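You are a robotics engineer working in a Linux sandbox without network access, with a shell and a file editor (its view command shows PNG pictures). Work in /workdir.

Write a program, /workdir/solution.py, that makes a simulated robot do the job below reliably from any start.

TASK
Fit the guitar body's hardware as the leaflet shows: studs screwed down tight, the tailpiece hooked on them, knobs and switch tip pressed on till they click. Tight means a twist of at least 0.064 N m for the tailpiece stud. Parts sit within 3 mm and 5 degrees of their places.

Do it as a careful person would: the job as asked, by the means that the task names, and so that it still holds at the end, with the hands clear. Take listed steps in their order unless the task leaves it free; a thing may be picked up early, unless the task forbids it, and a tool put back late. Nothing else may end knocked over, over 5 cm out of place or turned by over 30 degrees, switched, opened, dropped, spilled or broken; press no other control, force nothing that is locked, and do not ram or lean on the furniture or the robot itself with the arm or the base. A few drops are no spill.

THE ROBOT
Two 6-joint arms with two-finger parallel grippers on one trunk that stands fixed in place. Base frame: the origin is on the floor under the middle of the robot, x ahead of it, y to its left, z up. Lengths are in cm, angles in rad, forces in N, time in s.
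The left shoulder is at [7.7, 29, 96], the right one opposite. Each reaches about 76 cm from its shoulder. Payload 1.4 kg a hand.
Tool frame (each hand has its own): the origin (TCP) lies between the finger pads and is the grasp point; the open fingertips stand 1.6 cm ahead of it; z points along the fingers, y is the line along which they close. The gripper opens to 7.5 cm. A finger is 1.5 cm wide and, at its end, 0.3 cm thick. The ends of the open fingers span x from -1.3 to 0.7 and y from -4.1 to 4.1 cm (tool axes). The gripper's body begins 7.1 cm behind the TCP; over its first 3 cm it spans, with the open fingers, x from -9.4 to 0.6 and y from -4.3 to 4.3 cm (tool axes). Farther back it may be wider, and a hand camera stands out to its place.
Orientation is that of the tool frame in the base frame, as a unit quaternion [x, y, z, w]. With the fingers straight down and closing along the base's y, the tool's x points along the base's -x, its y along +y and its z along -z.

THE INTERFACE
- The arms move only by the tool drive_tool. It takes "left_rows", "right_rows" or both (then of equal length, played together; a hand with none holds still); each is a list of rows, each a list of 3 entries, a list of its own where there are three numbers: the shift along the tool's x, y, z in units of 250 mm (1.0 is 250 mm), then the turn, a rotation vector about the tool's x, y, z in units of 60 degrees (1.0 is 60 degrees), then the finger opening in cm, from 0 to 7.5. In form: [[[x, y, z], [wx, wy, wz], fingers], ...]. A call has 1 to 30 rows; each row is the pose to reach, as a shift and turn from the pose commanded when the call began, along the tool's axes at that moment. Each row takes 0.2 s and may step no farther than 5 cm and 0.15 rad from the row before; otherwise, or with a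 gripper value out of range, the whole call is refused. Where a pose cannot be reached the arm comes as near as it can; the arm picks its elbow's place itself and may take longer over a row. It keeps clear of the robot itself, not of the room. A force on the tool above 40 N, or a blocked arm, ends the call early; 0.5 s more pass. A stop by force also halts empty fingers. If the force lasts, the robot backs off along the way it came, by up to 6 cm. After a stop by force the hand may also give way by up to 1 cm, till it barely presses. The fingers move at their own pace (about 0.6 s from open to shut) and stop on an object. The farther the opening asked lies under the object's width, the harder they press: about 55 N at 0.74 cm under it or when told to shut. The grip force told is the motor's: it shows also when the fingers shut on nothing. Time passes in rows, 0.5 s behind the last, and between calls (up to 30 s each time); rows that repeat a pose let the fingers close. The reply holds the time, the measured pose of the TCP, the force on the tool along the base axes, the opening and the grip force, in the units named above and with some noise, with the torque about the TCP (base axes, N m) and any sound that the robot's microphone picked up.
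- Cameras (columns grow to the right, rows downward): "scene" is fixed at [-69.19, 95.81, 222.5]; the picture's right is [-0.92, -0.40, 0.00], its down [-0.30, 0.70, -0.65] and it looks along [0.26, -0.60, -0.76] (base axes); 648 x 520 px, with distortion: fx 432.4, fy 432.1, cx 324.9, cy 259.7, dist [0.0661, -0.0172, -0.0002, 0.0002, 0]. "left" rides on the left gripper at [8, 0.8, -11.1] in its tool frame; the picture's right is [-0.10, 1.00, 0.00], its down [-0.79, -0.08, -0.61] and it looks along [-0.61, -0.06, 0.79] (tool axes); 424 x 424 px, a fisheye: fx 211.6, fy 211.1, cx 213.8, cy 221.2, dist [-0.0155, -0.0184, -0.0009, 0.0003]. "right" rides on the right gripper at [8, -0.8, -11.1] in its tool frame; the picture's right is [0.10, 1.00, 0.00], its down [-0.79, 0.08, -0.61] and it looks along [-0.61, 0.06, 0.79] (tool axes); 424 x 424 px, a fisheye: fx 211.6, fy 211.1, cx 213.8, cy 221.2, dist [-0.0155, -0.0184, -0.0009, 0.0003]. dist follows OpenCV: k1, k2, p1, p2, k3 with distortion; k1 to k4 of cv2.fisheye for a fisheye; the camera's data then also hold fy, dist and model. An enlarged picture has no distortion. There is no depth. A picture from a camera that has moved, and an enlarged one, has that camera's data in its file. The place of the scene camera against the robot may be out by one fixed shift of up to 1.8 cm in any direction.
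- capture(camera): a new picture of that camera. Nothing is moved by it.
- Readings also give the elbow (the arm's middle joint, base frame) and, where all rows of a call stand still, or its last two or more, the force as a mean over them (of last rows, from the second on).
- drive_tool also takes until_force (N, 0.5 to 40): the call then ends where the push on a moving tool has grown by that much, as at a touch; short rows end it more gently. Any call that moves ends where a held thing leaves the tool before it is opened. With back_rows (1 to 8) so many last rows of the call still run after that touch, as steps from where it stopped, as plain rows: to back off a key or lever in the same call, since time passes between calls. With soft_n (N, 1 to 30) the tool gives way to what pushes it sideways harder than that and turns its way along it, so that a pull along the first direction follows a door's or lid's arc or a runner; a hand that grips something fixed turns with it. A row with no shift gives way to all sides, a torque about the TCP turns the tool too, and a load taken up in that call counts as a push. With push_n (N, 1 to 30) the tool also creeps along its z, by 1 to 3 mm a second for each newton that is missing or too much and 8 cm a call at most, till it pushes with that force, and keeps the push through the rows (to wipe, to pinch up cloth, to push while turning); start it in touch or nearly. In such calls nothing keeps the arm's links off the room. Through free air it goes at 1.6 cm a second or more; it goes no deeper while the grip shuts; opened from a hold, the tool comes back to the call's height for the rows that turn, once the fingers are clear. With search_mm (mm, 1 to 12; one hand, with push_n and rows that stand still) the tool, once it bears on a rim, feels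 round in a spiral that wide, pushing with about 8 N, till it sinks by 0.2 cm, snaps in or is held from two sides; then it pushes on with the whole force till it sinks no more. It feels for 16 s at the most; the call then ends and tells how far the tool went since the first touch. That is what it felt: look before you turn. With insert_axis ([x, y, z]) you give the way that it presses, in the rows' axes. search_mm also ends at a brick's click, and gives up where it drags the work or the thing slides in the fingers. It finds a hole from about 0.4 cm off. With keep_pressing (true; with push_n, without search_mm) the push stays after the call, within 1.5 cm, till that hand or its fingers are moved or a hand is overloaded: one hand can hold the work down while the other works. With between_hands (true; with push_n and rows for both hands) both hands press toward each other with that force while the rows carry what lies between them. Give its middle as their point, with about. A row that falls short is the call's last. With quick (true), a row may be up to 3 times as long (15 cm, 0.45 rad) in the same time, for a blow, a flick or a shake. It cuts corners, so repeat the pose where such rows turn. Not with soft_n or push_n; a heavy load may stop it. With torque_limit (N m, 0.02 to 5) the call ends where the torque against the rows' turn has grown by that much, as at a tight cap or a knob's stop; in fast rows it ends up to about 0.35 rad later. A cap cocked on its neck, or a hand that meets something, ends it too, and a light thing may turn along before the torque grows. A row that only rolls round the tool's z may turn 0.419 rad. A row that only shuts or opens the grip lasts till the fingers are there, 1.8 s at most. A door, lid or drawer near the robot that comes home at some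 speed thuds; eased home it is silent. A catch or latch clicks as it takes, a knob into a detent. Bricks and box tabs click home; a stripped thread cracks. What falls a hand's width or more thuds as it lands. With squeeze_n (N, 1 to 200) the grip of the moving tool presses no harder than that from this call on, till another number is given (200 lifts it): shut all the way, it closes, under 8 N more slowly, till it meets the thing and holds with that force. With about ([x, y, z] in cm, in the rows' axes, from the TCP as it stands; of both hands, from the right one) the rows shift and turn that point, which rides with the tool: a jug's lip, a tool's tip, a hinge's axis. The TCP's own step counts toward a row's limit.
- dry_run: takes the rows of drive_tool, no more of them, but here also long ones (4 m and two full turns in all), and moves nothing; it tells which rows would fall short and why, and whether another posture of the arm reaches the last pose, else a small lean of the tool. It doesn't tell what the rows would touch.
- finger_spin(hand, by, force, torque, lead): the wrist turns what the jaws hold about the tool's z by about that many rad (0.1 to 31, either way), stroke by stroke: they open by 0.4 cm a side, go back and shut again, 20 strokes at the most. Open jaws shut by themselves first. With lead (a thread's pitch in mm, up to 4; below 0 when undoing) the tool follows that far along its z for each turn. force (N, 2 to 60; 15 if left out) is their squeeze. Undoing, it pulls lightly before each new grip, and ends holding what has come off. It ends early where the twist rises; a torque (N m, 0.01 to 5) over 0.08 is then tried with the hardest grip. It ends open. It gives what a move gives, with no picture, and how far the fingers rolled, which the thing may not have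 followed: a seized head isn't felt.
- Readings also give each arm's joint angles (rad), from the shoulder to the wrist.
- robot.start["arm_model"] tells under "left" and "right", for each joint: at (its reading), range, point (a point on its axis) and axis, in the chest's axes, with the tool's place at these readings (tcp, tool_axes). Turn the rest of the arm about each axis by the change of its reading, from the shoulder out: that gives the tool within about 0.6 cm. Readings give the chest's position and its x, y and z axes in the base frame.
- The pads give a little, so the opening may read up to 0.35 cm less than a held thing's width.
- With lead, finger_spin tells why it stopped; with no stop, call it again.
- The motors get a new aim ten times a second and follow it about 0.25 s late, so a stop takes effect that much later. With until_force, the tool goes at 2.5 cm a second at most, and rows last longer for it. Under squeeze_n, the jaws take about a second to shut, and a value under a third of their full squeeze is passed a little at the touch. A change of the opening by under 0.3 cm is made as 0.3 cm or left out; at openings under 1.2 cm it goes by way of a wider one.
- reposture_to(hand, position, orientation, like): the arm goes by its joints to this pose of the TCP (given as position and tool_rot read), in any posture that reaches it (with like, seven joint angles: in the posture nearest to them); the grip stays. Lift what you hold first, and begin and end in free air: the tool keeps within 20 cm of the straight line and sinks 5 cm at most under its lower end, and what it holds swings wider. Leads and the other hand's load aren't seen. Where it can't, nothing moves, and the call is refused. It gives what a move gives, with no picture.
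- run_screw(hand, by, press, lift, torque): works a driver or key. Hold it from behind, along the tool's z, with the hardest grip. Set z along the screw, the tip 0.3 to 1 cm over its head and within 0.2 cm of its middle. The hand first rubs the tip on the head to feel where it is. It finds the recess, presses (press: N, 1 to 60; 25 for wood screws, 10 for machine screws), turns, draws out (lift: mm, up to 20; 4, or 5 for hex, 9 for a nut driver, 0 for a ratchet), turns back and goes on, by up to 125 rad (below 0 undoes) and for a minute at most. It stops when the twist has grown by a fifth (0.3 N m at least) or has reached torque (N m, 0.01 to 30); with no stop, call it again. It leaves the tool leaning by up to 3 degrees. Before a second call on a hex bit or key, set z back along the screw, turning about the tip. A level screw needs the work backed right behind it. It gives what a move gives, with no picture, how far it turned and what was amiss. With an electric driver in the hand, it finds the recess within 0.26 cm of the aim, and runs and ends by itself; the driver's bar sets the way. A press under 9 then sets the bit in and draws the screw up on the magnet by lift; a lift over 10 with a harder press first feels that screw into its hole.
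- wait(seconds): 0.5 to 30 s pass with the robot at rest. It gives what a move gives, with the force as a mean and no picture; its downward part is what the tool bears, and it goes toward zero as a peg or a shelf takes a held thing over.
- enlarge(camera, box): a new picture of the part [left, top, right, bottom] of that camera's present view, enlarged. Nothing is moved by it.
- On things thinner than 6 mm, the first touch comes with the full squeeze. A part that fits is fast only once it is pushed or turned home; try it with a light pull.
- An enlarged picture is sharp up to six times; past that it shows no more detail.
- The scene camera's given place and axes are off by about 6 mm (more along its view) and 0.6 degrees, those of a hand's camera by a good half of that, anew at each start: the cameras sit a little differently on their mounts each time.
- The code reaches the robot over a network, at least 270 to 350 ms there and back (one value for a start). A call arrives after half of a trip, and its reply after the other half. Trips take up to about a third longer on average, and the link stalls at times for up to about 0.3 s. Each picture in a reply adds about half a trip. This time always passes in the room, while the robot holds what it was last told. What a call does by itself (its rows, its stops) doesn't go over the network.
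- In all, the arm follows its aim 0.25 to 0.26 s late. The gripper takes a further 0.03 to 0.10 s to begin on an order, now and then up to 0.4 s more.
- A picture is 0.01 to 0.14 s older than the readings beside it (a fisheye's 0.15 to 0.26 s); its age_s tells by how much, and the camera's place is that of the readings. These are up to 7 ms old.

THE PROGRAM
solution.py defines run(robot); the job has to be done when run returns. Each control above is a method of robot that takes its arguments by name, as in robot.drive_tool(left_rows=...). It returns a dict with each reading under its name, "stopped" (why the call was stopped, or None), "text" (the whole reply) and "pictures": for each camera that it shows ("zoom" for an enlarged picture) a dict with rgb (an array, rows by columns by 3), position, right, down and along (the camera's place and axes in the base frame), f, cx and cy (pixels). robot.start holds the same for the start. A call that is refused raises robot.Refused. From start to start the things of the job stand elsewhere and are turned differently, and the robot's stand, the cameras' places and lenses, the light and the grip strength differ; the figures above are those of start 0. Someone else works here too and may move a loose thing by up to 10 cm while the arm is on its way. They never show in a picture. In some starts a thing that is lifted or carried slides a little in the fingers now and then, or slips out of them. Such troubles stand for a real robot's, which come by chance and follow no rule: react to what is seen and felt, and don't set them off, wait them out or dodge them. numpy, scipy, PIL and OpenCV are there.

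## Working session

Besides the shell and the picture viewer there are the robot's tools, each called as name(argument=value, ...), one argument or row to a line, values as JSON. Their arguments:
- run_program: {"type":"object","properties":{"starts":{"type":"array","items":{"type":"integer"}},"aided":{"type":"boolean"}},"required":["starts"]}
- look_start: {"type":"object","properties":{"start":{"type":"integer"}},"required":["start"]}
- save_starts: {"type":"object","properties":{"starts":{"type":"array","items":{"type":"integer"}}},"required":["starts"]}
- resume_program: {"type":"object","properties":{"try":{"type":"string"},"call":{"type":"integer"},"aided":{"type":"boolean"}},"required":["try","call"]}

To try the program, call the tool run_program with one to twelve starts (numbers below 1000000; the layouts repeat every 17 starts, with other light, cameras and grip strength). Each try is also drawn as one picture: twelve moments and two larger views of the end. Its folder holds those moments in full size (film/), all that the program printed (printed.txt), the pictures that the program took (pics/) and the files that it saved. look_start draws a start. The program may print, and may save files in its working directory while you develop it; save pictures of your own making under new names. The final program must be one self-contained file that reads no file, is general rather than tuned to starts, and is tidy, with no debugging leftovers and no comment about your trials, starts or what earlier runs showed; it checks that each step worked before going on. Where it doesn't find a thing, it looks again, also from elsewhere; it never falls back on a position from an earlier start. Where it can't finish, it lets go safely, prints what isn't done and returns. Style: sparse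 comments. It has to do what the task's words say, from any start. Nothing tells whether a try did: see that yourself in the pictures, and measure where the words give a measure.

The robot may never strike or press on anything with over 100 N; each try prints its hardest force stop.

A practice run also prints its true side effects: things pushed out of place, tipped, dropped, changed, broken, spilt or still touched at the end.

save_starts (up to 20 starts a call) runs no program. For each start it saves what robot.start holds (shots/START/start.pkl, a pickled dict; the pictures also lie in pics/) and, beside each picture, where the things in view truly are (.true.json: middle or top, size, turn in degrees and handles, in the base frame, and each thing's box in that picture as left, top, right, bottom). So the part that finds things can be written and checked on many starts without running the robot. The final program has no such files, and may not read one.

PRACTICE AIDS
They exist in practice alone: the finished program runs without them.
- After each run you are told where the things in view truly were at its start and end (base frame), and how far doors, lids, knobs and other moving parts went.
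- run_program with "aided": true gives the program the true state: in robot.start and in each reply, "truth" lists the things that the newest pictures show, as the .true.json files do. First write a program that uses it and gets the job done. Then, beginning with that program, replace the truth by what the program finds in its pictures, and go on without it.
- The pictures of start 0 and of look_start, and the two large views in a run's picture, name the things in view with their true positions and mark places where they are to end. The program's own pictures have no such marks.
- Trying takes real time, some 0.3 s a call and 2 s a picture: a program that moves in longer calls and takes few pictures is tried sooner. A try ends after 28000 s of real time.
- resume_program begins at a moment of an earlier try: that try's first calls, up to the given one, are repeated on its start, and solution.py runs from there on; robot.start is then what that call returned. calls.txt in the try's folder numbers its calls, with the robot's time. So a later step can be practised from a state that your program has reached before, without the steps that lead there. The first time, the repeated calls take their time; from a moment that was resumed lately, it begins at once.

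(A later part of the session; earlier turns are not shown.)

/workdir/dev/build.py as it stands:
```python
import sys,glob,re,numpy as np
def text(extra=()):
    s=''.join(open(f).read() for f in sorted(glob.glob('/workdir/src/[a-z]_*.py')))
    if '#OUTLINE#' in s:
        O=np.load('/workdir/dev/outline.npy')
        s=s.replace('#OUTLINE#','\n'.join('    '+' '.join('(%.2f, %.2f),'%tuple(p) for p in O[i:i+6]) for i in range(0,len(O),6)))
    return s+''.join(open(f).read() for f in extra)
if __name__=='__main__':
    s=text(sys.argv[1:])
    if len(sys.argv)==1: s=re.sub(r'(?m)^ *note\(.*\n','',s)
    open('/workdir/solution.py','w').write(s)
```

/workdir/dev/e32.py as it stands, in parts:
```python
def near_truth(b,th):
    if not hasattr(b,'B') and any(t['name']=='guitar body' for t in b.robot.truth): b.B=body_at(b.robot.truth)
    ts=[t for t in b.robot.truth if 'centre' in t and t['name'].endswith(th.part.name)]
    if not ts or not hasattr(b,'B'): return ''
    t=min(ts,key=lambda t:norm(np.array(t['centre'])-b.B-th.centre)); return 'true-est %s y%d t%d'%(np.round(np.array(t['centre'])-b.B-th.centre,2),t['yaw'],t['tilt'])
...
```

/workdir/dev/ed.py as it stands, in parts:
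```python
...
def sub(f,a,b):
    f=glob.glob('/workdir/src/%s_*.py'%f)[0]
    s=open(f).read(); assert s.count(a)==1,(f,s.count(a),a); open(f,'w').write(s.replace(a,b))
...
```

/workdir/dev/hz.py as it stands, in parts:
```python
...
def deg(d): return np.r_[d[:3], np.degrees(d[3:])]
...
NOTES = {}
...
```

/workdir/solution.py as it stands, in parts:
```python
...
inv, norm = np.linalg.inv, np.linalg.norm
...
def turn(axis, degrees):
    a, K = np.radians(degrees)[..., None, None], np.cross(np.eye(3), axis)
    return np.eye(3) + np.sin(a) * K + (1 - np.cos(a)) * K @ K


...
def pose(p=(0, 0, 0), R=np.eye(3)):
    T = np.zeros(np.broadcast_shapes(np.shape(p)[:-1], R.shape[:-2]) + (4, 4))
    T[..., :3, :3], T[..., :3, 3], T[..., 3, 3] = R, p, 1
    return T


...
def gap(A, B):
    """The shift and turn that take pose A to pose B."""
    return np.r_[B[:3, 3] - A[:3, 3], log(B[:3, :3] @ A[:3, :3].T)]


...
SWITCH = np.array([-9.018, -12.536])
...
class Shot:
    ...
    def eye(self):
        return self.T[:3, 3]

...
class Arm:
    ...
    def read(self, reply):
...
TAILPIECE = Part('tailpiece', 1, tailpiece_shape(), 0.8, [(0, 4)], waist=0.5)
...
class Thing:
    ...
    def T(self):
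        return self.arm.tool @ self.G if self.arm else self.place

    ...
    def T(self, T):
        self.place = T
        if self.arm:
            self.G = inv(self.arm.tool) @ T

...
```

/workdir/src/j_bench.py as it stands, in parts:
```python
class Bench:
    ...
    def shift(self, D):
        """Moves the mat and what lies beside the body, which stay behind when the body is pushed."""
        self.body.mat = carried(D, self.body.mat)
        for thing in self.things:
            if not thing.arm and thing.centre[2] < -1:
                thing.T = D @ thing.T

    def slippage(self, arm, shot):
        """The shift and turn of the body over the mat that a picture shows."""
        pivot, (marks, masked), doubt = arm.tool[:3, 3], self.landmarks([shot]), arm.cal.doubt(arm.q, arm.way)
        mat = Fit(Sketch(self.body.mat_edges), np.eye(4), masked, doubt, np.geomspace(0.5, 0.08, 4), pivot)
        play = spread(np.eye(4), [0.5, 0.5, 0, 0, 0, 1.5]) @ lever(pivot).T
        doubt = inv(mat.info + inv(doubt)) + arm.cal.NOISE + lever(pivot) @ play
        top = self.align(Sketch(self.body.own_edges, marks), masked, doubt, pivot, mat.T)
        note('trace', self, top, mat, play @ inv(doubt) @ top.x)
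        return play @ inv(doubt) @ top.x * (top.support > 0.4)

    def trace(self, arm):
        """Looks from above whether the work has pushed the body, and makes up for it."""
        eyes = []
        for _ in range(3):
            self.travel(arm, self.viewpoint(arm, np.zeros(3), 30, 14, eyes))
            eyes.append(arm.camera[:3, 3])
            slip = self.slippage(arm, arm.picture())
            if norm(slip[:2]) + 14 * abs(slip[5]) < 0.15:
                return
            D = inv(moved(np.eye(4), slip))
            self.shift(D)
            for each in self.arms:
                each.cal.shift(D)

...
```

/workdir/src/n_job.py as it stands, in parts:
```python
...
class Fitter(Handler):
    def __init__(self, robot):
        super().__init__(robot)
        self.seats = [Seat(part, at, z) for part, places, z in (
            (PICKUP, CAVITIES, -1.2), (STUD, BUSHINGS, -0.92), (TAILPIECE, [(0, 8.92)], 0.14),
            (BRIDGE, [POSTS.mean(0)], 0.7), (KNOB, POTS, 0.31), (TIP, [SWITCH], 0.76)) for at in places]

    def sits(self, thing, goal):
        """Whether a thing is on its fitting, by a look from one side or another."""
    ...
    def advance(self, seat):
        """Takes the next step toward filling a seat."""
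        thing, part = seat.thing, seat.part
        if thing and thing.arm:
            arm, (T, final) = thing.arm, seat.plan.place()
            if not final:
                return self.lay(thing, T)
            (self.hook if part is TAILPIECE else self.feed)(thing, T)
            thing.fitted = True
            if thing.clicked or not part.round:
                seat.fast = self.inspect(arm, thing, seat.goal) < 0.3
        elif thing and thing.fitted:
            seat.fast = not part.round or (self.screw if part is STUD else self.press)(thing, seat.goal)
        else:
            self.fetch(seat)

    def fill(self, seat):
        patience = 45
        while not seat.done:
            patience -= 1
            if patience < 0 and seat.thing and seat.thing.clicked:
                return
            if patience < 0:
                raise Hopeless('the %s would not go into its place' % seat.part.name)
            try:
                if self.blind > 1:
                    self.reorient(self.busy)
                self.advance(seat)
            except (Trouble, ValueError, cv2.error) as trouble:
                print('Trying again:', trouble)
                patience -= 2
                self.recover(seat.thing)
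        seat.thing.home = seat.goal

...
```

```bash
cd /workdir/dev; export PYTHONPATH=$PYTHONPATH:.; cat > /tmp/p.py <<'E'
from ed import *
sub('j','''        return play @ inv(doubt) @ top.x * (top.support > 0.4)
''','''        return play @ inv(doubt) @ top.x * (top.support > 0.35 and len(top.hits) > 200 and mat.support > 0.6)
''')
sub('j','abs(slip[5]) < 0.15','abs(slip[5]) < 0.2')
sub('n','''(SWITCH], 0.76)) for at in places]
'''[1:],'''SWITCH], 0.76)) for at in places]
        self.shaken = False
''')
sub('n','''            (self.hook if part is TAILPIECE''','''            self.shaken = True
            (self.hook if part is TAILPIECE''')
sub('n','''            seat.fast = not part.round or''','''            self.shaken |= part.round
            seat.fast = not part.round or''')
sub('n','''            try:
                if self.blind > 1:''','''            try:
                if self.shaken and not self.busy.held:
                    self.shaken = False
                    with suppress(Trouble):
                        self.trace(self.busy)
                if self.blind > 1:''')
E
python3 /tmp/p.py; cat > e35.py <<'E'
NOTES['trace']=lambda b,top,mat,s: print('  trace top %.2f/%d mat %.2f/%d'%(top.support,len(top.hits),mat.support,len(mat.hits)),np.round(deg(s)[[0,1,5]],2),'#%d'%b.robot.n)
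NOTES['touch']=lambda b,th,H: print('  touch z %.2f'%th.T[2,3],np.round(deg(gap(H,th.arm.tool)),2),near_truth(b,th),'#%d'%b.robot.n)
E
cat > e36.py <<'E'
KICKS={2:pose([.3,-.3,0],turn(Z,1.2)),5:pose([.08,.04,0],turn(Z,-.3)),7:pose([-.15,-.1,0],turn(Z,-.8))}
_f=Fitter.fill
def _fill2(b,s):
    _f(b,s); D=KICKS.pop(b.seats.index(s),None)
    if D is not None:
        print('KICK',np.round(deg(gap(np.eye(4),D))[[0,1,5]],2)); b.shift(D)
        for a in b.arms: a.cal.shift(D)
Fitter.fill=_fill2
E
cd ..; python3 dev/build.py dev/hz.py dev/e32.py dev/e35.py dev/e36.py dev/e33.py; python3 -c "import ast;ast.parse(open('solution.py').read())"; sed -n 12,95p src/n_job.py
```

```text
class Fitter(Handler):
    def __init__(self, robot):
        super().__init__(robot)
        self.seats = [Seat(part, at, z) for part, places, z in (
            (PICKUP, CAVITIES, -1.2), (STUD, BUSHINGS, -0.92), (TAILPIECE, [(0, 8.92)], 0.14),
            (BRIDGE, [POSTS.mean(0)], 0.7), (KNOB, POTS, 0.31), (TIP, [SWITCH], 0.76)) for at in places]
        self.shaken = False

    def sits(self, thing, goal):
        """Whether a thing is on its fitting, by a look from one side or another."""
        for _ in range(2):
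            arm, distance = self.nearer(goal[:3, 3]), 13 + 0.6 * thing.part.shape.span
            self.use(arm)
            self.travel(arm, self.viewpoint(arm, thing.part.centre(goal), distance, 1, thing.eyes[-2:]))
            thing.eyes.append(arm.camera[:3, 3])
            with suppress(Trouble):
                self.inspect(arm, thing, goal)
                return True
        return False

    def fetch(self, seat):
        """Takes up a thing for a seat, unless the last one turns out to sit there."""
        last = thing = seat.thing
        if not (last in self.things and last.near(seat.goal[:3, 3], 2)):
            thing = seat.thing = self.find(seat.part, last.centre if last else self.busy.tool[:3, 3])
        if thing.near(seat.goal[:3, 3], 1) and self.sits(thing, seat.goal):
            return
        self.locate(thing)
        thing.fitted = height_on(seat.part, thing.T, seat.goal) is not None
        if not thing.fitted:
            if thing is not last or not seat.plan:
                mouth, _, depth = FEEDS[seat.part]
                seat.plan = Plan(self, thing, pose(np.r_[seat.goal[:2, 3], mouth - depth]))
            seat.fast, thing.clicked, thing.home = False, False, None
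            self.grab(thing, seat.plan)

    def advance(self, seat):
        """Takes the next step toward filling a seat."""
        thing, part = seat.thing, seat.part
        if thing and thing.arm:
            arm, (T, final) = thing.arm, seat.plan.place()
            if not final:
                return self.lay(thing, T)
            self.shaken = True
            (self.hook if part is TAILPIECE else self.feed)(thing, T)
            thing.fitted = True
            if thing.clicked or not part.round:
                seat.fast = self.inspect(arm, thing, seat.goal) < 0.3
        elif thing and thing.fitted:
            self.shaken |= part.round
            seat.fast = not part.round or (self.screw if part is STUD else self.press)(thing, seat.goal)
        else:
            self.fetch(seat)

    def fill(self, seat):
        patience = 45
        while not seat.done:
            patience -= 1
            if patience < 0 and seat.thing and seat.thing.clicked:
                return
            if patience < 0:
                raise Hopeless('the %s would not go into its place' % seat.part.name)
            try:
                if self.shaken and not self.busy.held:
                    self.shaken = False
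                    with suppress(Trouble):
                        self.trace(self.busy)
                if self.blind > 1:
                    self.reorient(self.busy)
                self.advance(seat)
            except (Trouble, ValueError, cv2.error) as trouble:
                print('Trying again:', trouble)
                patience -= 2
                self.recover(seat.thing)
        seat.thing.home = seat.goal

    def recover(self, thing):
        if thing:
            thing.failures += 1
            thing.eyes.append(self.busy.camera[:3, 3])
        if thing in self.things and thing.failures > 1 and thing.score < 0.57 and not thing.fitted:
            self.things.remove(thing)
```

run_program(
  starts=[103],
  aided=true,
)

```text
start 103: the program ran to its end; ended at 1629 s after 869 calls; force stops 0; side effects: none; picture: runs/075_start103/film.png
truly, at the start (base frame, cm): soapbar pickup middle [63.1, -24.6, 75.1], turned 21.0 degrees; soapbar pickup middle [50.7, -27.2, 75.1], turned 137.0 degrees; tailpiece middle [41.5, 24.1, 77.0], turned -90.0 degrees; bridge middle [41.5, 29.5, 76.9], turned -90.0 degrees; tailpiece stud middle [26.8, 34.4, 74.6], turned -17.0 degrees; control knob middle [20.1, -29.7, 75.8], turned -39.0 degrees; control knob middle [30.0, -36.2, 75.4], turned 64.0 degrees; control knob middle [41.1, -28.6, 74.8], turned -173.0 degrees; guitar body middle [34.5, -2.0, 77.3], turned -90.0 degrees; knob board middle [23.4, -29.4, 74.8], turned -89.0 degrees; parts board middle [35.0, 27.0, 75.1], turned -90.0 degrees
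truly, at the end (base frame, cm): soapbar pickup middle [34.5, -2.4, 78.3], turned 90.0 degrees; soapbar pickup middle [34.5, -11.2, 78.3], turned 90.0 degrees; tailpiece middle [34.5, 6.9, 79.1], turned -90.0 degrees; bridge middle [34.5, 2.2, 79.7], turned -90.0 degrees; tailpiece stud middle [38.6, 6.8, 78.6], turned 98.0 degrees; tailpiece stud middle [30.4, 6.8, 78.6], turned 66.0 degrees; control knob middle [25.3, 0.2, 79.5], turned -37.0 degrees; control knob middle [23.3, 5.4, 79.5], turned -76.0 degrees; control knob middle [24.9, 10.8, 79.5], turned -87.0 degrees; switch tip middle [25.5, -14.5, 80.1], turned 9.0 degrees; purple power lead middle [23.7, 52.5, 74.3]; purple power plug middle [33.5, 48.5, 74.6], turned -90.0 degrees; purple power plug middle [33.5, 56.5, 74.6], turned -90.0 degrees; bass ukulele neck middle [24.0, -69.5, 75.4], turned -90.0 degrees; knob board middle [23.4, -29.4, 74.8], turned -89.0 degrees; parts board middle [35.0, 27.0, 75.1], turned -90.0 degrees
Trying again: the stud is not under the hand
Trying again: the bridge is not seen in its place
Trying again: the switch tip is not under the hand
undone [] real 1521
```

```bash
cd /workdir/runs/075_start103; grep -vE "^   feed [0-9]|lead|^  down|checkpoint" log.txt | cut -c1-170 | head -220
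```

```text
      sight l 0.10 n=404 [-3.71  3.01 -2.22 -1.79 -4.35  1.89]
      sight l 0.56 n=580 [-1.92  0.93 -0.44 -2.29 -1.82  3.03]
      sight l 0.65 n=513 [ 0.2  -0.23  0.2   0.43 -0.42  0.12]
      fingers l 0.81 [-0.22 -0.18 -0.27  0.09 -0.23 -0.08]
      sight l 0.73 n=325 [-0.19  0.07  0.21  0.08  0.1   0.15]
      sight r 0.71 n=563 [ 0.04  0.82 -0.37  0.07 -0.29 -1.15]
      sight r 0.71 n=417 [ 0.    0.27  0.18  0.11  0.01 -0.01]
      fingers r 0.83 [ 0.29 -0.02 -0.25  0.07 -0.09 -0.01]
      sight r 0.83 n=251 [-0.19 -0.28  0.22 -0.29  0.37  0.12]
      sight r 0.88 n=62 [ 0.29  0.04  0.07 -0.01 -0.3   0.09]
survey [('parts board', 0.63), ('stud', 0.77), ('tailpiece', 0.58), ('bridge', 0.76), ('stud', 0.8), ('knob board', 0.86), ('knob', 0.7), ('knob', 0.72), ('pickup', 0.73)
== seat 0 pickup real 132
  locate pickup 0.80 [ 16.19 -25.14  -3.31] ax h46 t1.5 true-est [ 0.01 -0.11  0.01] y137 t0 #72
  pick r 0.3 y46 t-12 r0 o5.4 s
  hover 0.64 shown 1.00 [ 0.13  0.07  0.05 -0.77  0.53  0.19]
  regard 0.78 w3.46 [-0.01 -0.05 -0.03  0.89  0.08  0.21] true-est [-0.12 -0.11 -0.09] y137 t1 #87
  regard 0.66 w3.46 [ 0.01  0.02 -0.04 -0.35  0.03 -0.34] true-est [-0.07 -0.01  0.08] y90 t1 #90
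  regard 0.82 w3.46 [ 0.   -0.01 -0.03  0.07 -0.21  0.06] true-est [-0.03 -0.04  0.04] y90 t0 #94
   feed -0.10 [ 0.    0.01  0.91  0.1  -0.02 -0.11] z -0.14 [-1. -2.  1.] #103
   feed -0.34 [ 0.05 -0.    0.7  -0.07 -0.02 -0.17] z -0.35 [-1. -1.  0.] #106
   feed -0.58 [0.04 0.03 0.56 0.01 0.08 0.14] z -0.49 [-1.  0.  0.] #107
   feed -0.81 [ 0.04  0.03  0.17 -0.15  0.28  0.05] z -0.88 [ 0. -1.  1.] #108
   feed -1.05 [ 0.01  0.01 -0.06 -0.22  0.5  -0.11] z -1.11 [-3. -1.  1.] #111
   feed -3.00 [ 0.06 -0.03 -0.1  -0.27  0.31 -0.03] z -1.15 [-1. -2.  1.] #113
  regard 0.85 w3.46 [-0.01  0.    0.   -0.08 -0.68  0.01] true-est [-0.01 -0.06  0.06] y90 t0 #115
  inspect 0.91 [ 0.01  0.02  0.01 -0.17 -0.37  0.03] true-est [-0.   -0.05 -0.02] y90 t0 #119 t205
== seat 1 pickup real 207
  trace top 0.64/509 mat 0.98/51 [-0.06 -0.02 -0.08] #121
  locate pickup 0.81 [ 28.67 -22.35  -3.27] ax h111 t1.0 true-est [-0.07 -0.3  -0.03] y21 t0 #125
  pick r 9.0 y111 t-24 r-20 o6.0 
  hover 0.67 shown 1.00 [-0.11 -0.01  0.05 -0.46  0.79 -0.15]
  regard 0.32 w3.62 [ 0.   -0.04  0.2  -0.88 -2.21  0.89] true-est [-0.26 -0.37 -0.11] y22 t2 #136
  regard 0.69 w3.62 [  0.1    0.4    0.03 -13.3    0.11   5.59] true-est [-0.12 -0.19 -0.14] y22 t2 #136
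  regard 0.76 w3.62 [ 0.01  0.04 -0.03 -0.92 -0.12 -0.24] true-est [ 0.06 -0.11  0.1 ] y30 t2 #139
  lay [7.06 3.53 1.23] ax h-60 t0.1 y119 t-23 r-15
  locate pickup 0.65 [7.1  3.37 1.11] ax h119 t0.2 true-est [ 0.   -0.02  0.09] y29 t0 #148
  pick r 0.1 y-60 t-3 r0 o5.3 s
  hover 0.87 shown 1.00 [ 0.01 -0.    0.03 -0.53  0.19 -0.19]
  regard 0.67 w3.46 [ 0.01  0.   -0.02 -0.26 -0.09 -0.09] true-est [-0.06 -0.02 -0.  ] y29 t1 #160
  regard 0.79 w3.46 [ 0.01 -0.   -0.01 -0.02  0.05  0.01] true-est [-0.07 -0.09  0.03] y89 t0 #163
  regard 0.80 w3.46 [ 0.   -0.   -0.    0.06  0.05 -0.01] true-est [-0.01 -0.01  0.02] y90 t1 #167
   feed -0.10 [-0.02  0.02  0.89 -0.03  0.25 -0.08] z -0.16 [ 0. -0. -0.] #173
   feed -0.34 [-0.02 -0.04  0.69 -0.32  0.2   0.1 ] z -0.36 [-0. -1. -0.] #176
   feed -0.58 [ 0.03  0.02  0.36 -0.29  0.18 -0.07] z -0.69 [ 4.  4. -2.] #178
   feed -0.81 [ 0.03  0.02  0.36 -0.29  0.18 -0.07] z -0.69 [ 4.  4. -2.] #178
   feed -1.05 [-0.02 -0.01  0.02 -0.47  0.4  -0.05] z -1.03 [-2. -3. -1.] #180
   feed -3.00 [ 0.06 -0.02 -0.08 -0.41  0.21 -0.1 ] z -1.13 [-2. -1. -0.] #182
  regard 0.82 w3.46 [-0.01 -0.    0.    0.13 -0.16 -0.  ] true-est [-0.02 -0.1   0.04] y90 t1 #184
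  inspect 0.90 [ 0.05  0.03 -0.   -0.55 -0.37 -0.03] true-est [-0.04 -0.09 -0.01] y90 t0 #188 t327
== seat 2 stud real 322
  trace top 0.62/507 mat 0.97/52 [-0.04  0.01 -0.06] #190
  locate stud 0.74 [-7.65 36.52 -3.72] ax h162 t89.6 true-est [-0.05 -0.17 -0.08] y-17 t90 #194
  pick l 8.9 y87 t-11 r0 o4.3 
      sight l 0.00 n=0 [0. 0. 0. 0. 0. 0.]
  hover 0.18 shown 0.99 [-0.06 -0.05 -0.03 -0.05 -0.2   1.83]
Trying again: the stud is not under the hand
  locate stud 0.55 [-7.64 36.47 -3.77] ax h162 t92.9 true-est [-0.06 -0.12 -0.03] y-17 t90 #202
  pick l 13.2 y87 t-24 r0 o4.3 
      sight l 0.00 n=0 [0. 0. 0. 0. 0. 0.]
  hover 0.46 shown 0.53 [-0.06 -0.06 -0.03 -0.08 -0.21  3.9 ]
  regard 0.31 w2.21 [-0.07 -0.03 -0.08  1.   -0.11 -0.03] true-est [ 0.08 -0.05  0.03] y82 t92 #214
  regard 0.53 w2.21 [-0.2   0.    0.15 -5.64 -2.04  8.04] true-est [ 0.1  -0.35  0.01] y82 t92 #214
  regard 0.47 w2.21 [ 0.   -0.01  0.01 -0.2  -0.02 -0.01] true-est [-0.1  -0.04  0.08] y-19 t102 #217
  lay [-6.89  6.87  0.74] ax h60 t90.1 y-22 t0 r-6
  locate stud 0.74 [-7.03  6.78  0.63] ax h51 t90.6 true-est [ 0.03 -0.03  0.07] y-38 t90 #226
  pick l 1.6 y-128 t-48 r0 o3.1 s
  hover 0.68 shown 1.00 [-0.05 -0.01  0.02  1.21 -1.01 -1.28]
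  regard 0.49 w1.19 [-0.01  0.04  0.02 -0.02  0.37 -0.02] true-est [ 0.1  -0.    0.01] y-41 t90 #240
  regard 0.72 w1.19 [-0.02 -0.03 -0.02  0.04 -0.18  0.04] true-est [ 0.04 -0.16 -0.1 ] y98 t2 #244
  touch z 0.16 [-0.13 -0.01  0.04  0.04  0.09  0.07] true-est [ 0.01 -0.11 -0.07] y98 t1 #249
  regard 0.74 w1.19 [ 0.    0.    0.   -0.03  0.03 -0.03] true-est [-0.02 -0.14 -0.06] y98 t1 #256
   feed -0.04 [-0.02  0.02  0.17 -0.31 -0.17  0.  ] z -0.01 [-1.  1. -2.] #266
   feed -0.14 [-0.03  0.04  0.06 -0.21  0.07  0.  ] z -0.12 [-2.  0.  2.] #267
   feed -3.00 [ 0.01  0.06  0.12 -0.25 -0.07  0.  ] z -0.06 [2. 0. 0.] #269
  regard 0.51 w1.19 [0.02 0.02 0.01 0.04 0.1  0.04] true-est [ 0.04 -0.11 -0.11] y97 t0 #271
  trace top 0.66/520 mat 0.98/44 [-0.04  0.02 -0.05] #275
  inspect 0.78 [-0.   -0.01  0.81  0.34 -0.22 -0.  ] true-est [-0.01 -0.06 -0.1 ] y97 t0 #279 t496
16/0.08 17/0.05 17/0.07 18/0.09 18/0.07 16/0.03 17/0.08 18/0.05 17/0.09 16/0.06 17/0.09 33/0.23    #333 stopped in row 12 (left hand): the held thing left the tool; the c
0/-0.04   inspect 0.68 [ 0.02 -0.05  0.04 -2.2  -0.42  0.  ] true-est [-0.02 -0.07 -0.03] y98 t0 #337 t648
KICK [ 0.3 -0.3  1.2]
== seat 3 stud real 574
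  trace top 0.58/506 mat 0.93/52 [ 0.26 -0.26  1.11] #340
  trace top 0.68/448 mat 0.96/35 [-0.01 -0.13  0.02] #342
  locate stud 0.66 [20.33 20.19 -3.75] ax h-102 t90.5 true-est [-0.03  0.06 -0.05] y78 t90 #345
  pick l 4.9 y77 t-9 r0 o3.1 s
  hover 0.61 shown 1.00 [ 0.01  0.19  0.05 -0.54  0.11  1.03]
  regard 0.52 w1.20 [ 0.01  0.    0.03 -0.03  0.43 -0.23] true-est [-0.06 -0.12 -0.1 ] y-11 t90 #356
  regard 0.56 w1.20 [ 0.07 -0.01  0.07  0.07  1.63  0.49] true-est [ 0.03 -0.14 -0.08] y177 t89 #360
  lay [-0.21 10.65  0.68] ax h79 t89.5 y-99 t-9 r0
  locate stud 0.59 [-0.25 10.54  0.65] ax h79 t93.2 true-est [ 0.05 -0.09 -0.05] y170 t90 #369
  pick l 1.6 y-100 t-51 r0 o3.1 s
  hover 0.75 shown 1.00 [-0.04  0.01  0.01  2.63 -0.44  1.41]
  regard 0.76 w1.19 [-0.04  0.01  0.01 -0.07  0.61 -0.06] true-est [ 0.09 -0.03 -0.09] y171 t90 #380
  regard 0.79 w1.19 [-0.    0.   -0.   -0.06  0.04 -0.05] true-est [ 0.04 -0.14 -0.06] y66 t0 #384
  touch z 0.22 [ 0.01  0.13  0.1  -0.12 -0.29  0.78] true-est [ 0.02 -0.22 -0.13] y67 t1 #390
  regard 0.75 w1.19 [ 0.   -0.    0.   -0.01  0.06 -0.01] true-est [ 0.02 -0.09 -0.11] y67 t0 #394
   feed -0.08 [-0.    0.04  0.04 -0.08  0.02 -0.  ] z -0.14 [-4.  1.  2.] #403
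   feed -3.00 [-0.03  0.06  0.04  0.04  0.03 -0.  ] z -0.14 [-0. -0.  0.] #405
  regard 0.67 w1.19 [ 0.   -0.    0.   -0.    0.14 -0.  ] true-est [ 0.03 -0.11 -0.14] y66 t0 #407
  trace top 0.67/479 mat 0.98/44 [ 0.01 -0.03  0.06] #411
  inspect 0.78 [-0.01 -0.01  0.78  0.11 -0.13  0.  ] true-est [ 0.02 -0.07 -0.07] y66 t0 #415 t793
22/0.09 16/0.04 19/0.06 19/0.07 16/0.05 15/0.09 13/0.10 20/0.07 18/0.09 13/0.09 18/0.01    #463 stopped in row 14 (left hand): the held thing left the tool; the commanded
0/-0.02    #467 stopped in row 10 (left hand): the held thing left the tool; the commanded pose is now the measured one
0/-0.05   inspect 0.71 [ 0.01  0.05  0.09 -0.01 -0.16 -0.01] true-est [ 0.01 -0.13 -0.08] y66 t0 #471 t940
== seat 4 tailpiece real 816
  trace top 0.61/466 mat 0.95/51 [0.02 0.01 0.05] #474
  locate tailpiece 0.59 [ 6.98 26.14 -1.39] ax h0 t1.3 true-est [ 0.02 -0.09 -0.01] y-90 t0 #477
  pick l 0.3 y0 t-14 r0 o3.5 s
  hover 0.62 shown 1.00 [ 0.02 -0.02  0.03 -1.28 -0.28 -0.17]
  regard 0.47 w1.62 [ 0.09 -0.02 -0.03 -1.    1.14  0.8 ] true-est [ 0.04  0.05 -0.14] y-90 t0 #489
  regard 0.51 w1.62 [ 0.01  0.01  0.02  0.   -0.26 -0.48] true-est [ 0.04 -0.05  0.02] y-90 t1 #492
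  regard 0.51 w1.62 [-0.01 -0.   -0.    0.1   0.07  0.16] true-est [ 0.04 -0.04 -0.02] y-90 t1 #496
   feed -2.00 [ 0.02 -0.17  0.06 -0.74  0.06  0.06] z 0.20 [-1.  2. -2.] #514
   feed -4.00 [ 0.01 -0.26  0.08 -0.82  0.04 -0.05] z 0.22 [-2.  6. -2.] #515
  regard 0.53 w1.62 [-0.04  0.   -0.   -0.35 -1.05 -0.06] true-est [-0.03 -0.1  -0.03] y-90 t0 #518
  inspect 0.58 [ 0.02  0.04 -0.02 -0.39 -0.97  0.29] true-est [-0.01 -0.11 -0.09] y-90 t0 #522 t1023
== seat 5 bridge real 900
  trace top 0.69/473 mat 0.98/42 [0.02 0.01 0.06] #524
  locate bridge 0.77 [ 6.98 31.49 -1.47] ax h-179 t0.3 true-est [ 0.02 -0.04 -0.03] y-90 t0 #527
  pick l 0.4 y0 t-6 r0 o3.2 s
  hover 0.55 shown 1.00 [ 0.06 -0.02 -0.01 -2.03 -1.1  -0.2 ]
  regard 0.57 w1.33 [ 0.04  0.03 -0.02 -3.4   0.39  0.14] true-est [ 0.04 -0.04 -0.08] y-90 t1 #540
  regard 0.58 w1.33 [-0.01 -0.01 -0.01  0.48  0.03 -0.03] true-est [-0.01 -0.    0.06] y-91 t2 #543
  regard 0.60 w1.33 [ 0.    0.   -0.01  0.16  0.02 -0.05] true-est [ 0.03 -0.03 -0.  ] y-90 t1 #546
   feed -3.00 [-0.13 -0.18  0.03 -0.42  0.84 -0.3 ] z 0.77 [ 2. -1.  1.] #565
  regard 0.63 w1.33 [-0.    0.01 -0.   -0.32 -1.32  0.15] true-est [-0.02 -0.07 -0.02] y-90 t2 #567
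  inspect 0.61 [ 0.03 -0.07  0.01 -4.04 -0.76  0.09] true-est [-0.03 -0.04  0.02] y-90 t0 #571 t1100
Trying again: the bridge is not seen in its place
  trace top 0.72/410 mat 0.97/42 [0.02 0.03 0.07] #573
  inspect 0.68 [ 0.01  0.09  0.08  6.41 -0.95  0.12] true-est [ 0.   -0.1  -0.05] y-90 t0 #576 t1108
  inspect 0.73 [ 0.01 -0.06  0.08 -0.14 -0.2  -0.02] true-est [-0.01 -0.01 -0.05] y-90 t0 #579 t1112
KICK [ 0.08  0.04 -0.3 ]
== seat 6 knob real 1004
  locate knob 0.76 [-14.4  -27.56  -2.61] ax h87 t0.4 true-est [-0.   -0.19  0.01] y-39 t0 #583
  pick r 1.5 y0 t18 r0 o4.3 s
  hover 0.74 shown 1.00 [ 0.02 -0.03 -0.02 -0.13 -0.08  0.29]
  regard 0.73 w2.27 [ 0.04  0.01 -0.    0.11  0.09  0.04] true-est [ 0.04 -0.18  0.08] y-39 t1 #594
  regard 0.73 w2.27 [ 0.   -0.01  0.    0.08 -0.07  0.02] true-est [ 0.   -0.08  0.03] y-39 t1 #597
  regard 0.74 w2.27 [ 0.   -0.   -0.    0.02 -0.01  0.01] true-est [-0.04 -0.03  0.07] y-40 t1 #604
   feed -3.00 [ 0.18 -0.06 -0.2   0.05  0.51 -0.  ] z 0.43 [-1. -2.  0.] #624
  regard 0.75 w2.27 [-0.    0.   -0.   -0.05 -0.05 -0.02] true-est [-0.03 -0.08  0.02] y-38 t1 #626
   press 7 [ 0.21  0.07 -0.2 ] [2. 2. 8.] 
   press 13 [ 0.21  0.05 -0.29] [ 1.  0. 13.] 
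   #629 heard: snap
   press 19 [ 0.26  0.01 -0.47] [ 1.  2. 16.] snap
  inspect 0.77 [ 0.    0.02 -0.01 -0.51  0.81 -0.  ] true-est [ 0.02 -0.08  0.01] y-37 t0 #634 t1203
== seat 7 knob real 1115
  trace top 0.60/511 mat 0.94/57 [ 0.08  0.02 -0.24] #636
  locate knob 0.79 [ -4.41 -34.04  -3.02] ax h-54 t38.8 true-est [-0.09 -0.21  0.02] y64 t40 #639
  pick r 2.9 y-54 t8 r0 o4.3 s
  hover 0.76 shown 1.00 [-0.04 -0.14 -0.03  1.04 -1.43  1.44]
  regard 0.72 w2.35 [-0.04 -0.   -0.01  0.88 -0.64 -0.51] true-est [-0.01  0.01  0.  ] y65 t38 #649
  regard 0.64 w2.35 [-0.    0.01 -0.   -0.15 -0.1   0.08] true-est [ 0.11 -0.06  0.05] y-79 t1 #653
  regard 0.68 w2.35 [ 0.01 -0.    0.    0.03  0.23 -0.01] true-est [ 0.19 -0.09  0.05] y-78 t0 #658
   feed -3.00 [ 0.09 -0.08 -0.24  0.24  0.26 -0.  ] z 0.39 [-2. -1. -0.] #671
  regard 0.61 w2.35 [ 0.01 -0.    0.    0.06  0.13 -0.04] true-est [ 0.1  -0.11 -0.02] y-76 t0 #673
   press 7 [ 0.01 -0.   -0.14] [-3. -3.  6.] 
   press 13 [ 0.05 -0.   -0.21] [-2. -1. 11.] 
   press 19 [ 0.06  0.   -0.26] [-1.  1. 17.] 
   #677 heard: snap
   press 25 [ 0.    0.02 -0.42] [-2. -2. 19.] snap
  inspect 0.67 [-0.    0.02  0.03  0.23  0.04  0.01] true-est [ 0.04 -0.09 -0.03] y-76 t0 #682 t1288
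KICK [-0.15 -0.1  -0.8 ]
== seat 8 knob real 1193
  trace top 0.60/552 mat 0.91/58 [-0.07 -0.07 -1.05] #684
  trace top 0.59/493 mat 0.96/32 [ 0.02  0.13 -0.18] #686
  locate knob 0.73 [  6.66 -26.54  -3.61] ax h-135 t0.1 true-est [-0.06 -0.11  0.01] y-173 t0 #689
  pick r 0.4 y-14 t-6 r0 o4.3 s
  hover 0.81 shown 1.00 [ 0.05 -0.05  0.02  0.02  0.03  0.01]
  regard 0.82 w2.33 [ 0.01  0.01  0.01  0.18 -0.27 -0.02] true-est [-0.09 -0.11  0.08] y-173 t0 #701
  regard 0.82 w2.33 [-0.01 -0.   -0.    0.07 -0.23 -0.01] true-est [ 0.02 -0.09  0.06] y-82 t1 #704
  regard 0.79 w2.33 [ 0.   -0.   -0.    0.06 -0.   -0.  ] true-est [ 0.03 -0.17  0.02] y-83 t1 #710
   feed -3.00 [-0.02  0.12 -0.2   0.14  0.76 -0.  ] z 0.43 [-1. -3. -0.] #729
  regard 0.75 w2.33 [ 0.   -0.   -0.    0.08 -0.   -0.  ] true-est [-0.01 -0.13  0.1 ] y-87 t1 #731
   press 7 [-0.06  0.05 -0.16] [1. 4. 7.] 
   press 13 [-0.1   0.08 -0.27] [ 2.  2. 13.] 
   #734 heard: snap
   press 19 [-0.13  0.06 -0.38] [ 2.  3. 17.] snap
  inspect 0.70 [ 0.01  0.01  0.01 -0.02 -0.32  0.02] true-est [ 0.02 -0.09 -0.01] y-87 t0 #739 t1382
== seat 9 switch tip real 1275
  trace top 0.57/582 mat 0.88/57 [ 0.   -0.02 -0.04] #741
  locate switch tip 0.66 [  5.97 -20.81  -3.95] ax h22 t84.9 true-est [-0.07 -0.04 -0.05] y96 t85 #745
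  pick r 9.3 y-67 t12 r0 o3.6 
  hover 0.66 shown 1.00 [ 0.   -0.03  0.   -0.23  0.56 -0.3 ]
  regard 0.66 w1.70 [ 0.01  0.02  0.06 -2.27 -0.79 -0.37] true-est [-0.04 -0.03  0.01] y97 t86 #756
  regard 0.72 w1.70 [-0.    0.    0.01 -0.6  -0.   -0.05] true-est [-0.04 -0.04  0.01] y-140 t82 #760
  lay [ 7.08 -3.39  0.44] ax h-159 t84.9 y109 t0 r2
  locate switch tip 0.85 [ 7.06 -3.38  0.44] ax h-160 t85.4 true-est [-0.06 -0.07 -0.04] y-87 t85 #769
  pick r 3.4 y19 t-45 r0 o2.7 s
  hover 0.24 shown 1.00 [ 0.02  0.02  0.06  0.12 -0.26  2.  ]
Trying again: the switch tip is not under the hand
  locate switch tip 0.86 [ 7.06 -3.37  0.44] ax h-160 t85.4 true-est [-0.06 -0.08 -0.04] y-87 t85 #776
  pick l 4.6 y-160 t33 r0 o1.6 s
  hover 0.80 shown 1.00 [-0.02  0.06 -0.    0.3  -0.85  0.09]
  regard 0.50 w0.82 [-0.09 -0.03 -0.07  0.58 -0.22 -0.74] true-est [0.05 0.02 0.01] y-81 t85 #791
      sight l 0.38 n=358 [ 0.06 -0.   -0.04 -0.11  0.07 -0.05]
  regard 0.51 w0.82 [-0.01 -0.05  0.01  0.68 -0.99 -0.94] true-est [ 0.07 -0.03 -0.12] y-61 t3 #794
  lay [-0.03 14.29  0.98] ax h-2 t0.5 y-79 t-51 r1
  locate switch tip 0.67 [ 0.   14.34  0.89] ax h171 t0.5 true-est [-0.   -0.09  0.01] y-61 t0 #802
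  pick l 0.2 y-129 t-12 r0 o2.7 s
  hover 0.74 shown 1.00 [ 0.   -0.02 -0.02 -0.41  0.66  0.04]
  regard 0.61 w0.82 [ 0.03  0.01  0.03 -0.44  0.2   0.1 ] true-est [ 0.03 -0.06  0.09] y-60 t1 #816
  regard 0.72 w0.82 [ 0.    0.    0.   -0.24  0.08  0.05] true-est [ 0.05 -0.01 -0.01] y9 t0 #819
  regard 0.67 w0.82 [ 0.   -0.    0.    0.16  0.13 -0.04] true-est [ 0.01  0.   -0.04] y7 t0 #825
   feed -3.00 [-0.07 -0.01  0.21  0.04  0.02 -0.  ] z 1.56 [-1.  3.  0.] #842
   feed -6.00 [ 0.    0.    0.08 -0.05 -0.    0.  ] z 1.43 [-2.  3. -0.] #844
  regard 0.70 w0.81 [-0.   -0.   -0.   -0.17 -0.12  0.04] true-est [ 0.02 -0.01  0.03] y9 t0 #846
   press 7 [-0.07  0.08 -0.17] [-1.  1.  5.] 
   press 13 [-0.12  0.06 -0.41] [-1.  2.  9.] 
   #849 heard: snap
   press 19 [-0.23  0.08 -0.93] [-1.  1. 14.] snap
  inspect 0.62 [-0.02  0.03  0.02  1.3   0.35 -0.03] true-est [ 0.04 -0.03  0.03] y9 t0 #854 t1609
== review
  inspect 0.91 [-0.01 -0.02 -0.04 -0.35 -0.46  0.16] true-est [ 0.02 -0.02  0.03] y90 t0 #857 t1613
  inspect 0.89 [-0.03 -0.01  0.07 -2.08 -0.5   0.15] true-est [ 0.04 -0.08 -0.08] y90 t0 #858 t1613
  inspect 0.74 [-0.02  0.01  0.1  -1.07 -0.07  0.  ] true-est [ 0.04 -0.04 -0.04] y9 t0 #859 t1613
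  inspect 0.81 [0.01 0.03 0.09 1.42 0.47 0.01] true-est [-0.03 -0.08 -0.08] y98 t0 #862 t1618
  inspect 0.88 [ 0.01 -0.02  0.01  0.02  1.04 -0.  ] true-est [-0.02 -0.06 -0.  ] y66 t0 #863 t1618
  inspect 0.70 [ 0.02  0.06  0.15  1.01  0.29 -0.15] true-est [-0.02 -0.12 -0.27] y-90 t0 #864 t1618
  inspect 0.78 [ 0.08  0.01 -0.04  1.44 -1.12  0.07] true-est [-0.07 -0.07  0.07] y-90 t0 #865 t1618
```

```bash
cd /workdir; python3 dev/build.py; wc solution.py; cat dev/lint.py; python3 dev/lint.py; ls runs | tail -5
```

```text
  2146  13160 105068 solution.py
import ast,re,collections
s=open('/workdir/solution.py').read(); t=ast.parse(s)
words=collections.Counter(re.findall(r'[A-Za-z_]\w*',s))
loads={n.id for n in ast.walk(t) if isinstance(n,ast.Name) and isinstance(n.ctx,ast.Load)}|{n.attr for n in ast.walk(t) if isinstance(n,ast.Attribute) and isinstance(n.ctx,ast.Load)}
for n in ast.walk(t):
    if isinstance(n,(ast.FunctionDef,ast.ClassDef)) and n.name not in loads and not n.name.startswith('__'): print('unused def',n.name)
    if isinstance(n,ast.Attribute) and isinstance(n.ctx,ast.Store) and n.attr not in loads: print('unused attr',n.attr,n.lineno)
    if isinstance(n,ast.FunctionDef):
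        L={m.id for m in ast.walk(n) if isinstance(m,ast.Name) and isinstance(m.ctx,ast.Load)}
        for m in ast.walk(n):
            if isinstance(m,ast.Name) and isinstance(m.ctx,ast.Store) and m.id not in L and m.id!='_': print('unused var',n.name,m.id,m.lineno)
        for a in n.args.args:
            if a.arg not in L and a.arg!='self': print('unused arg',n.name,a.arg)
for n in t.body:
    if isinstance(n,ast.Assign):
        for m in ast.walk(n):
            if isinstance(m,ast.Name) and isinstance(m.ctx,ast.Store) and m.id not in loads: print('unused global',m.id)
for i,l in enumerate(s.split('\n')):
    if len(l)>120: print(i+1,len(l),l.strip()[:200])
unused def run
073_start113
073_start114
074_start103
074_start116
075_start103
```

```bash
cd /workdir; cp solution.py dev/final_v2.py; diff dev/final_v1.py dev/final_v2.py; grep -n "note(\|open(\|pickle\|truth" solution.py
```

```text
296c296,300
<     def edges(self, eye):
---
>     def own_edges(self, eye):
>         fittings = [shifted(shape.edges(eye - np.r_[at, 0]), at) for at, shape in self.fittings]
>         return np.vstack([self.outline(eye)] + self.cavities + fittings)
> 
>     def mat_edges(self, eye):
299,301c303,306
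<         mat = self.mat[~self.covers(self.mat[:, 0] + toward * rise).any(0)]
<         fittings = [shifted(shape.edges(eye - np.r_[at, 0]), at) for at, shape in self.fittings]
<         return np.vstack([self.outline(eye), mat] + self.cavities + fittings)
---
>         return self.mat[~self.covers(self.mat[:, 0] + toward * rise).any(0)]
> 
>     def edges(self, eye):
>         return np.vstack([self.own_edges(eye), self.mat_edges(eye)])
568a574,576
>     def shift(self, D):
>         self.base, self.sightings = D @ self.base, [(q, way, D @ T, W) for q, way, T, W in self.sightings]
> 
845,847c853,863
< class Skyline:
<     def __init__(self, body):
<         self.edges = body.outline
---
> class Sketch:
>     """A shape made of the edges that a function gives, and of solids that stand out of the body's top."""
> 
>     def __init__(self, lines, solids=()):
>         self.lines, self.group = lines, Group(*solids) if solids else None
> 
>     def edges(self, eye):
>         if not self.group:
>             return self.lines(eye)
>         samples = self.group.all_edges(eye)[::3]
>         return self.group.unhidden(np.vstack([self.lines(eye), samples[samples[:, 0, 2] > 0]]), eye)
931a948
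> LANDMARKS = PICKUP, BRIDGE, KNOB
994c1011
<         self.part, self.score, self.arm, self.fitted = part, score, None, False
---
>         self.part, self.score, self.arm, self.fitted, self.home = part, score, None, False, None
1209,1217c1226,1240
<     def sight(self, arm, shots):
<         """Corrects the arm's calibration, and the pictures' poses, by the body's edges in them."""
<         tool, doubt = arm.tool, arm.cal.doubt(arm.q, arm.way)
<         corners = np.vstack([lever(np.array([x, y, 0]) - tool[:3, 3])[:2] for x in (-9, 9) for y in (-12, 12)])
<         reach = 2.5 * np.sqrt(np.diag(corners @ doubt @ corners.T).max())
<         masked, T = copy.deepcopy(shots), np.eye(4)
<         for shot in masked:
<             for thing in self.things:
<                 shot.block(thing.points)
---
>     def landmarks(self, shots):
>         """The parts that are fast on the body and plain to see, and the pictures with all other parts masked."""
>         marks, masked = [], copy.deepcopy(shots)
>         for thing in self.things:
>             if thing.part in LANDMARKS and thing.fitted and thing.home is not None:
>                 marks.append(Placed(thing.part.shape, thing.home))
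>             else:
>                 for shot in masked:
>                     shot.block(thing.points)
>         return marks, masked
> 
>     def align(self, shape, shots, doubt, pivot, mean=np.eye(4)):
>         """Fits edges of the body to pictures, from as far off as the doubt about its pose allows."""
>         corners = np.vstack([lever(np.array([x, y, 0]) - pivot)[:2] for x in (-9, 9) for y in (-12, 12)])
>         T, reach = mean, 2.5 * np.sqrt(np.diag(corners @ doubt @ corners.T).max())
1220,1222c1243,1249
<             T = Fit(Skyline(self.body), T, masked[:1], doubt, reaches, tool[:3, 3], Shot.teal).T
<         reaches = np.geomspace(np.clip(reach, 0.3, 0.7), 0.08, 4)
<         fit = Fit(self.body, T, masked, doubt, reaches, tool[:3, 3], mean=np.eye(4))
---
>             T = Fit(Sketch(self.body.outline), T, shots[:1], doubt, reaches, pivot, Shot.teal).T
>         return Fit(shape, T, shots, doubt, np.geomspace(np.clip(reach, 0.3, 0.7), 0.08, 4), pivot, mean=mean)
> 
>     def sight(self, arm, shots):
>         """Corrects the arm's calibration, and the pictures' poses, by the edges of the body and the mat."""
>         tool, (marks, masked) = arm.tool, self.landmarks(shots)
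>         fit = self.align(Sketch(self.body.edges, marks), masked, arm.cal.doubt(arm.q, arm.way), tool[:3, 3])
1273a1301,1330
>     def shift(self, D):
>         """Moves the mat and what lies beside the body, which stay behind when the body is pushed."""
>         self.body.mat = carried(D, self.body.mat)
>         for thing in self.things:
>             if not thing.arm and thing.centre[2] < -1:
>                 thing.T = D @ thing.T
> 
>     def slippage(self, arm, shot):
>         """The shift and turn of the body over the mat that a picture shows."""
>         pivot, (marks, masked), doubt = arm.tool[:3, 3], self.landmarks([shot]), arm.cal.doubt(arm.q, arm.way)
>         mat = Fit(Sketch(self.body.mat_edges), np.eye(4), masked, doubt, np.geomspace(0.5, 0.08, 4), pivot)
>         play = spread(np.eye(4), [0.5, 0.5, 0, 0, 0, 1.5]) @ lever(pivot).T
>         doubt = inv(mat.info + inv(doubt)) + arm.cal.NOISE + lever(pivot) @ play
>         top = self.align(Sketch(self.body.own_edges, marks), masked, doubt, pivot, mat.T)
>         return play @ inv(doubt) @ top.x * (top.support > 0.35 and len(top.hits) > 200 and mat.support > 0.6)
> 
>     def trace(self, arm):
>         """Looks from above whether the work has pushed the body, and makes up for it."""
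>         eyes = []
>         for _ in range(3):
>             self.travel(arm, self.viewpoint(arm, np.zeros(3), 30, 14, eyes))
>             eyes.append(arm.camera[:3, 3])
>             slip = self.slippage(arm, arm.picture())
>             if norm(slip[:2]) + 14 * abs(slip[5]) < 0.2:
>                 return
>             D = inv(moved(np.eye(4), slip))
>             self.shift(D)
>             for each in self.arms:
>                 each.cal.shift(D)
> 
1275c1332
<         """Finds the body anew after it has been shifted; what lies beside it has stayed behind."""
---
>         """Finds the body anew after it has been lost from sight."""
1281,1283c1338,1339
<         for thing in self.things:
<             if not thing.arm and thing.centre[2] < -1:
<                 thing.T = arm.cal.predict(q, 0)[0] @ inv(before) @ thing.T
---
>         D = arm.cal.predict(q, 0)[0] @ inv(before)
>         self.shift(pose(D[:3, 3] * [1, 1, 0], turn(Z, heading(D[:3, 0]))))
1772a1829,1840
>     def touch(self, thing, H):
>         """The height that the held thing seems to have when it is set down lightly from the tool pose H."""
>         arm, point = thing.arm, thing.G[:3, 3]
>         arm.line(raised(H, 0.35))
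>         arm.settle(raised(H, 0.3), [0.1, 0.1, 0.15, 2, 2, 8], point, 4)
>         arm.feel(H, [0.15, 0.15, 0.07, 2, 2, 8], point)
>         arm.push(H, -3 * Z, point)
>         arm.relax()
>         height = thing.T[2, 3]
>         arm.line(raised(arm.tool, 0.4))
>         return height
> 
1783a1852,1853
>         if part is STUD:
>             mouth = np.clip(self.touch(thing, at(mouth, 0.55 * across)), mouth - 0.4, mouth + 0.4)
1946a2017
>         self.shaken = False
1973c2044
<             seat.fast = thing.clicked = False
---
>             seat.fast, thing.clicked, thing.home = False, False, None
1982a2054
>             self.shaken = True
1987a2060
>             self.shaken |= part.round
1995a2069,2070
>             if patience < 0 and seat.thing and seat.thing.clicked:
>                 return
1998a2074,2077
>                 if self.shaken and not self.busy.held:
>                     self.shaken = False
>                     with suppress(Trouble):
>                         self.trace(self.busy)
2005a2085
>         seat.thing.home = seat.goal
```

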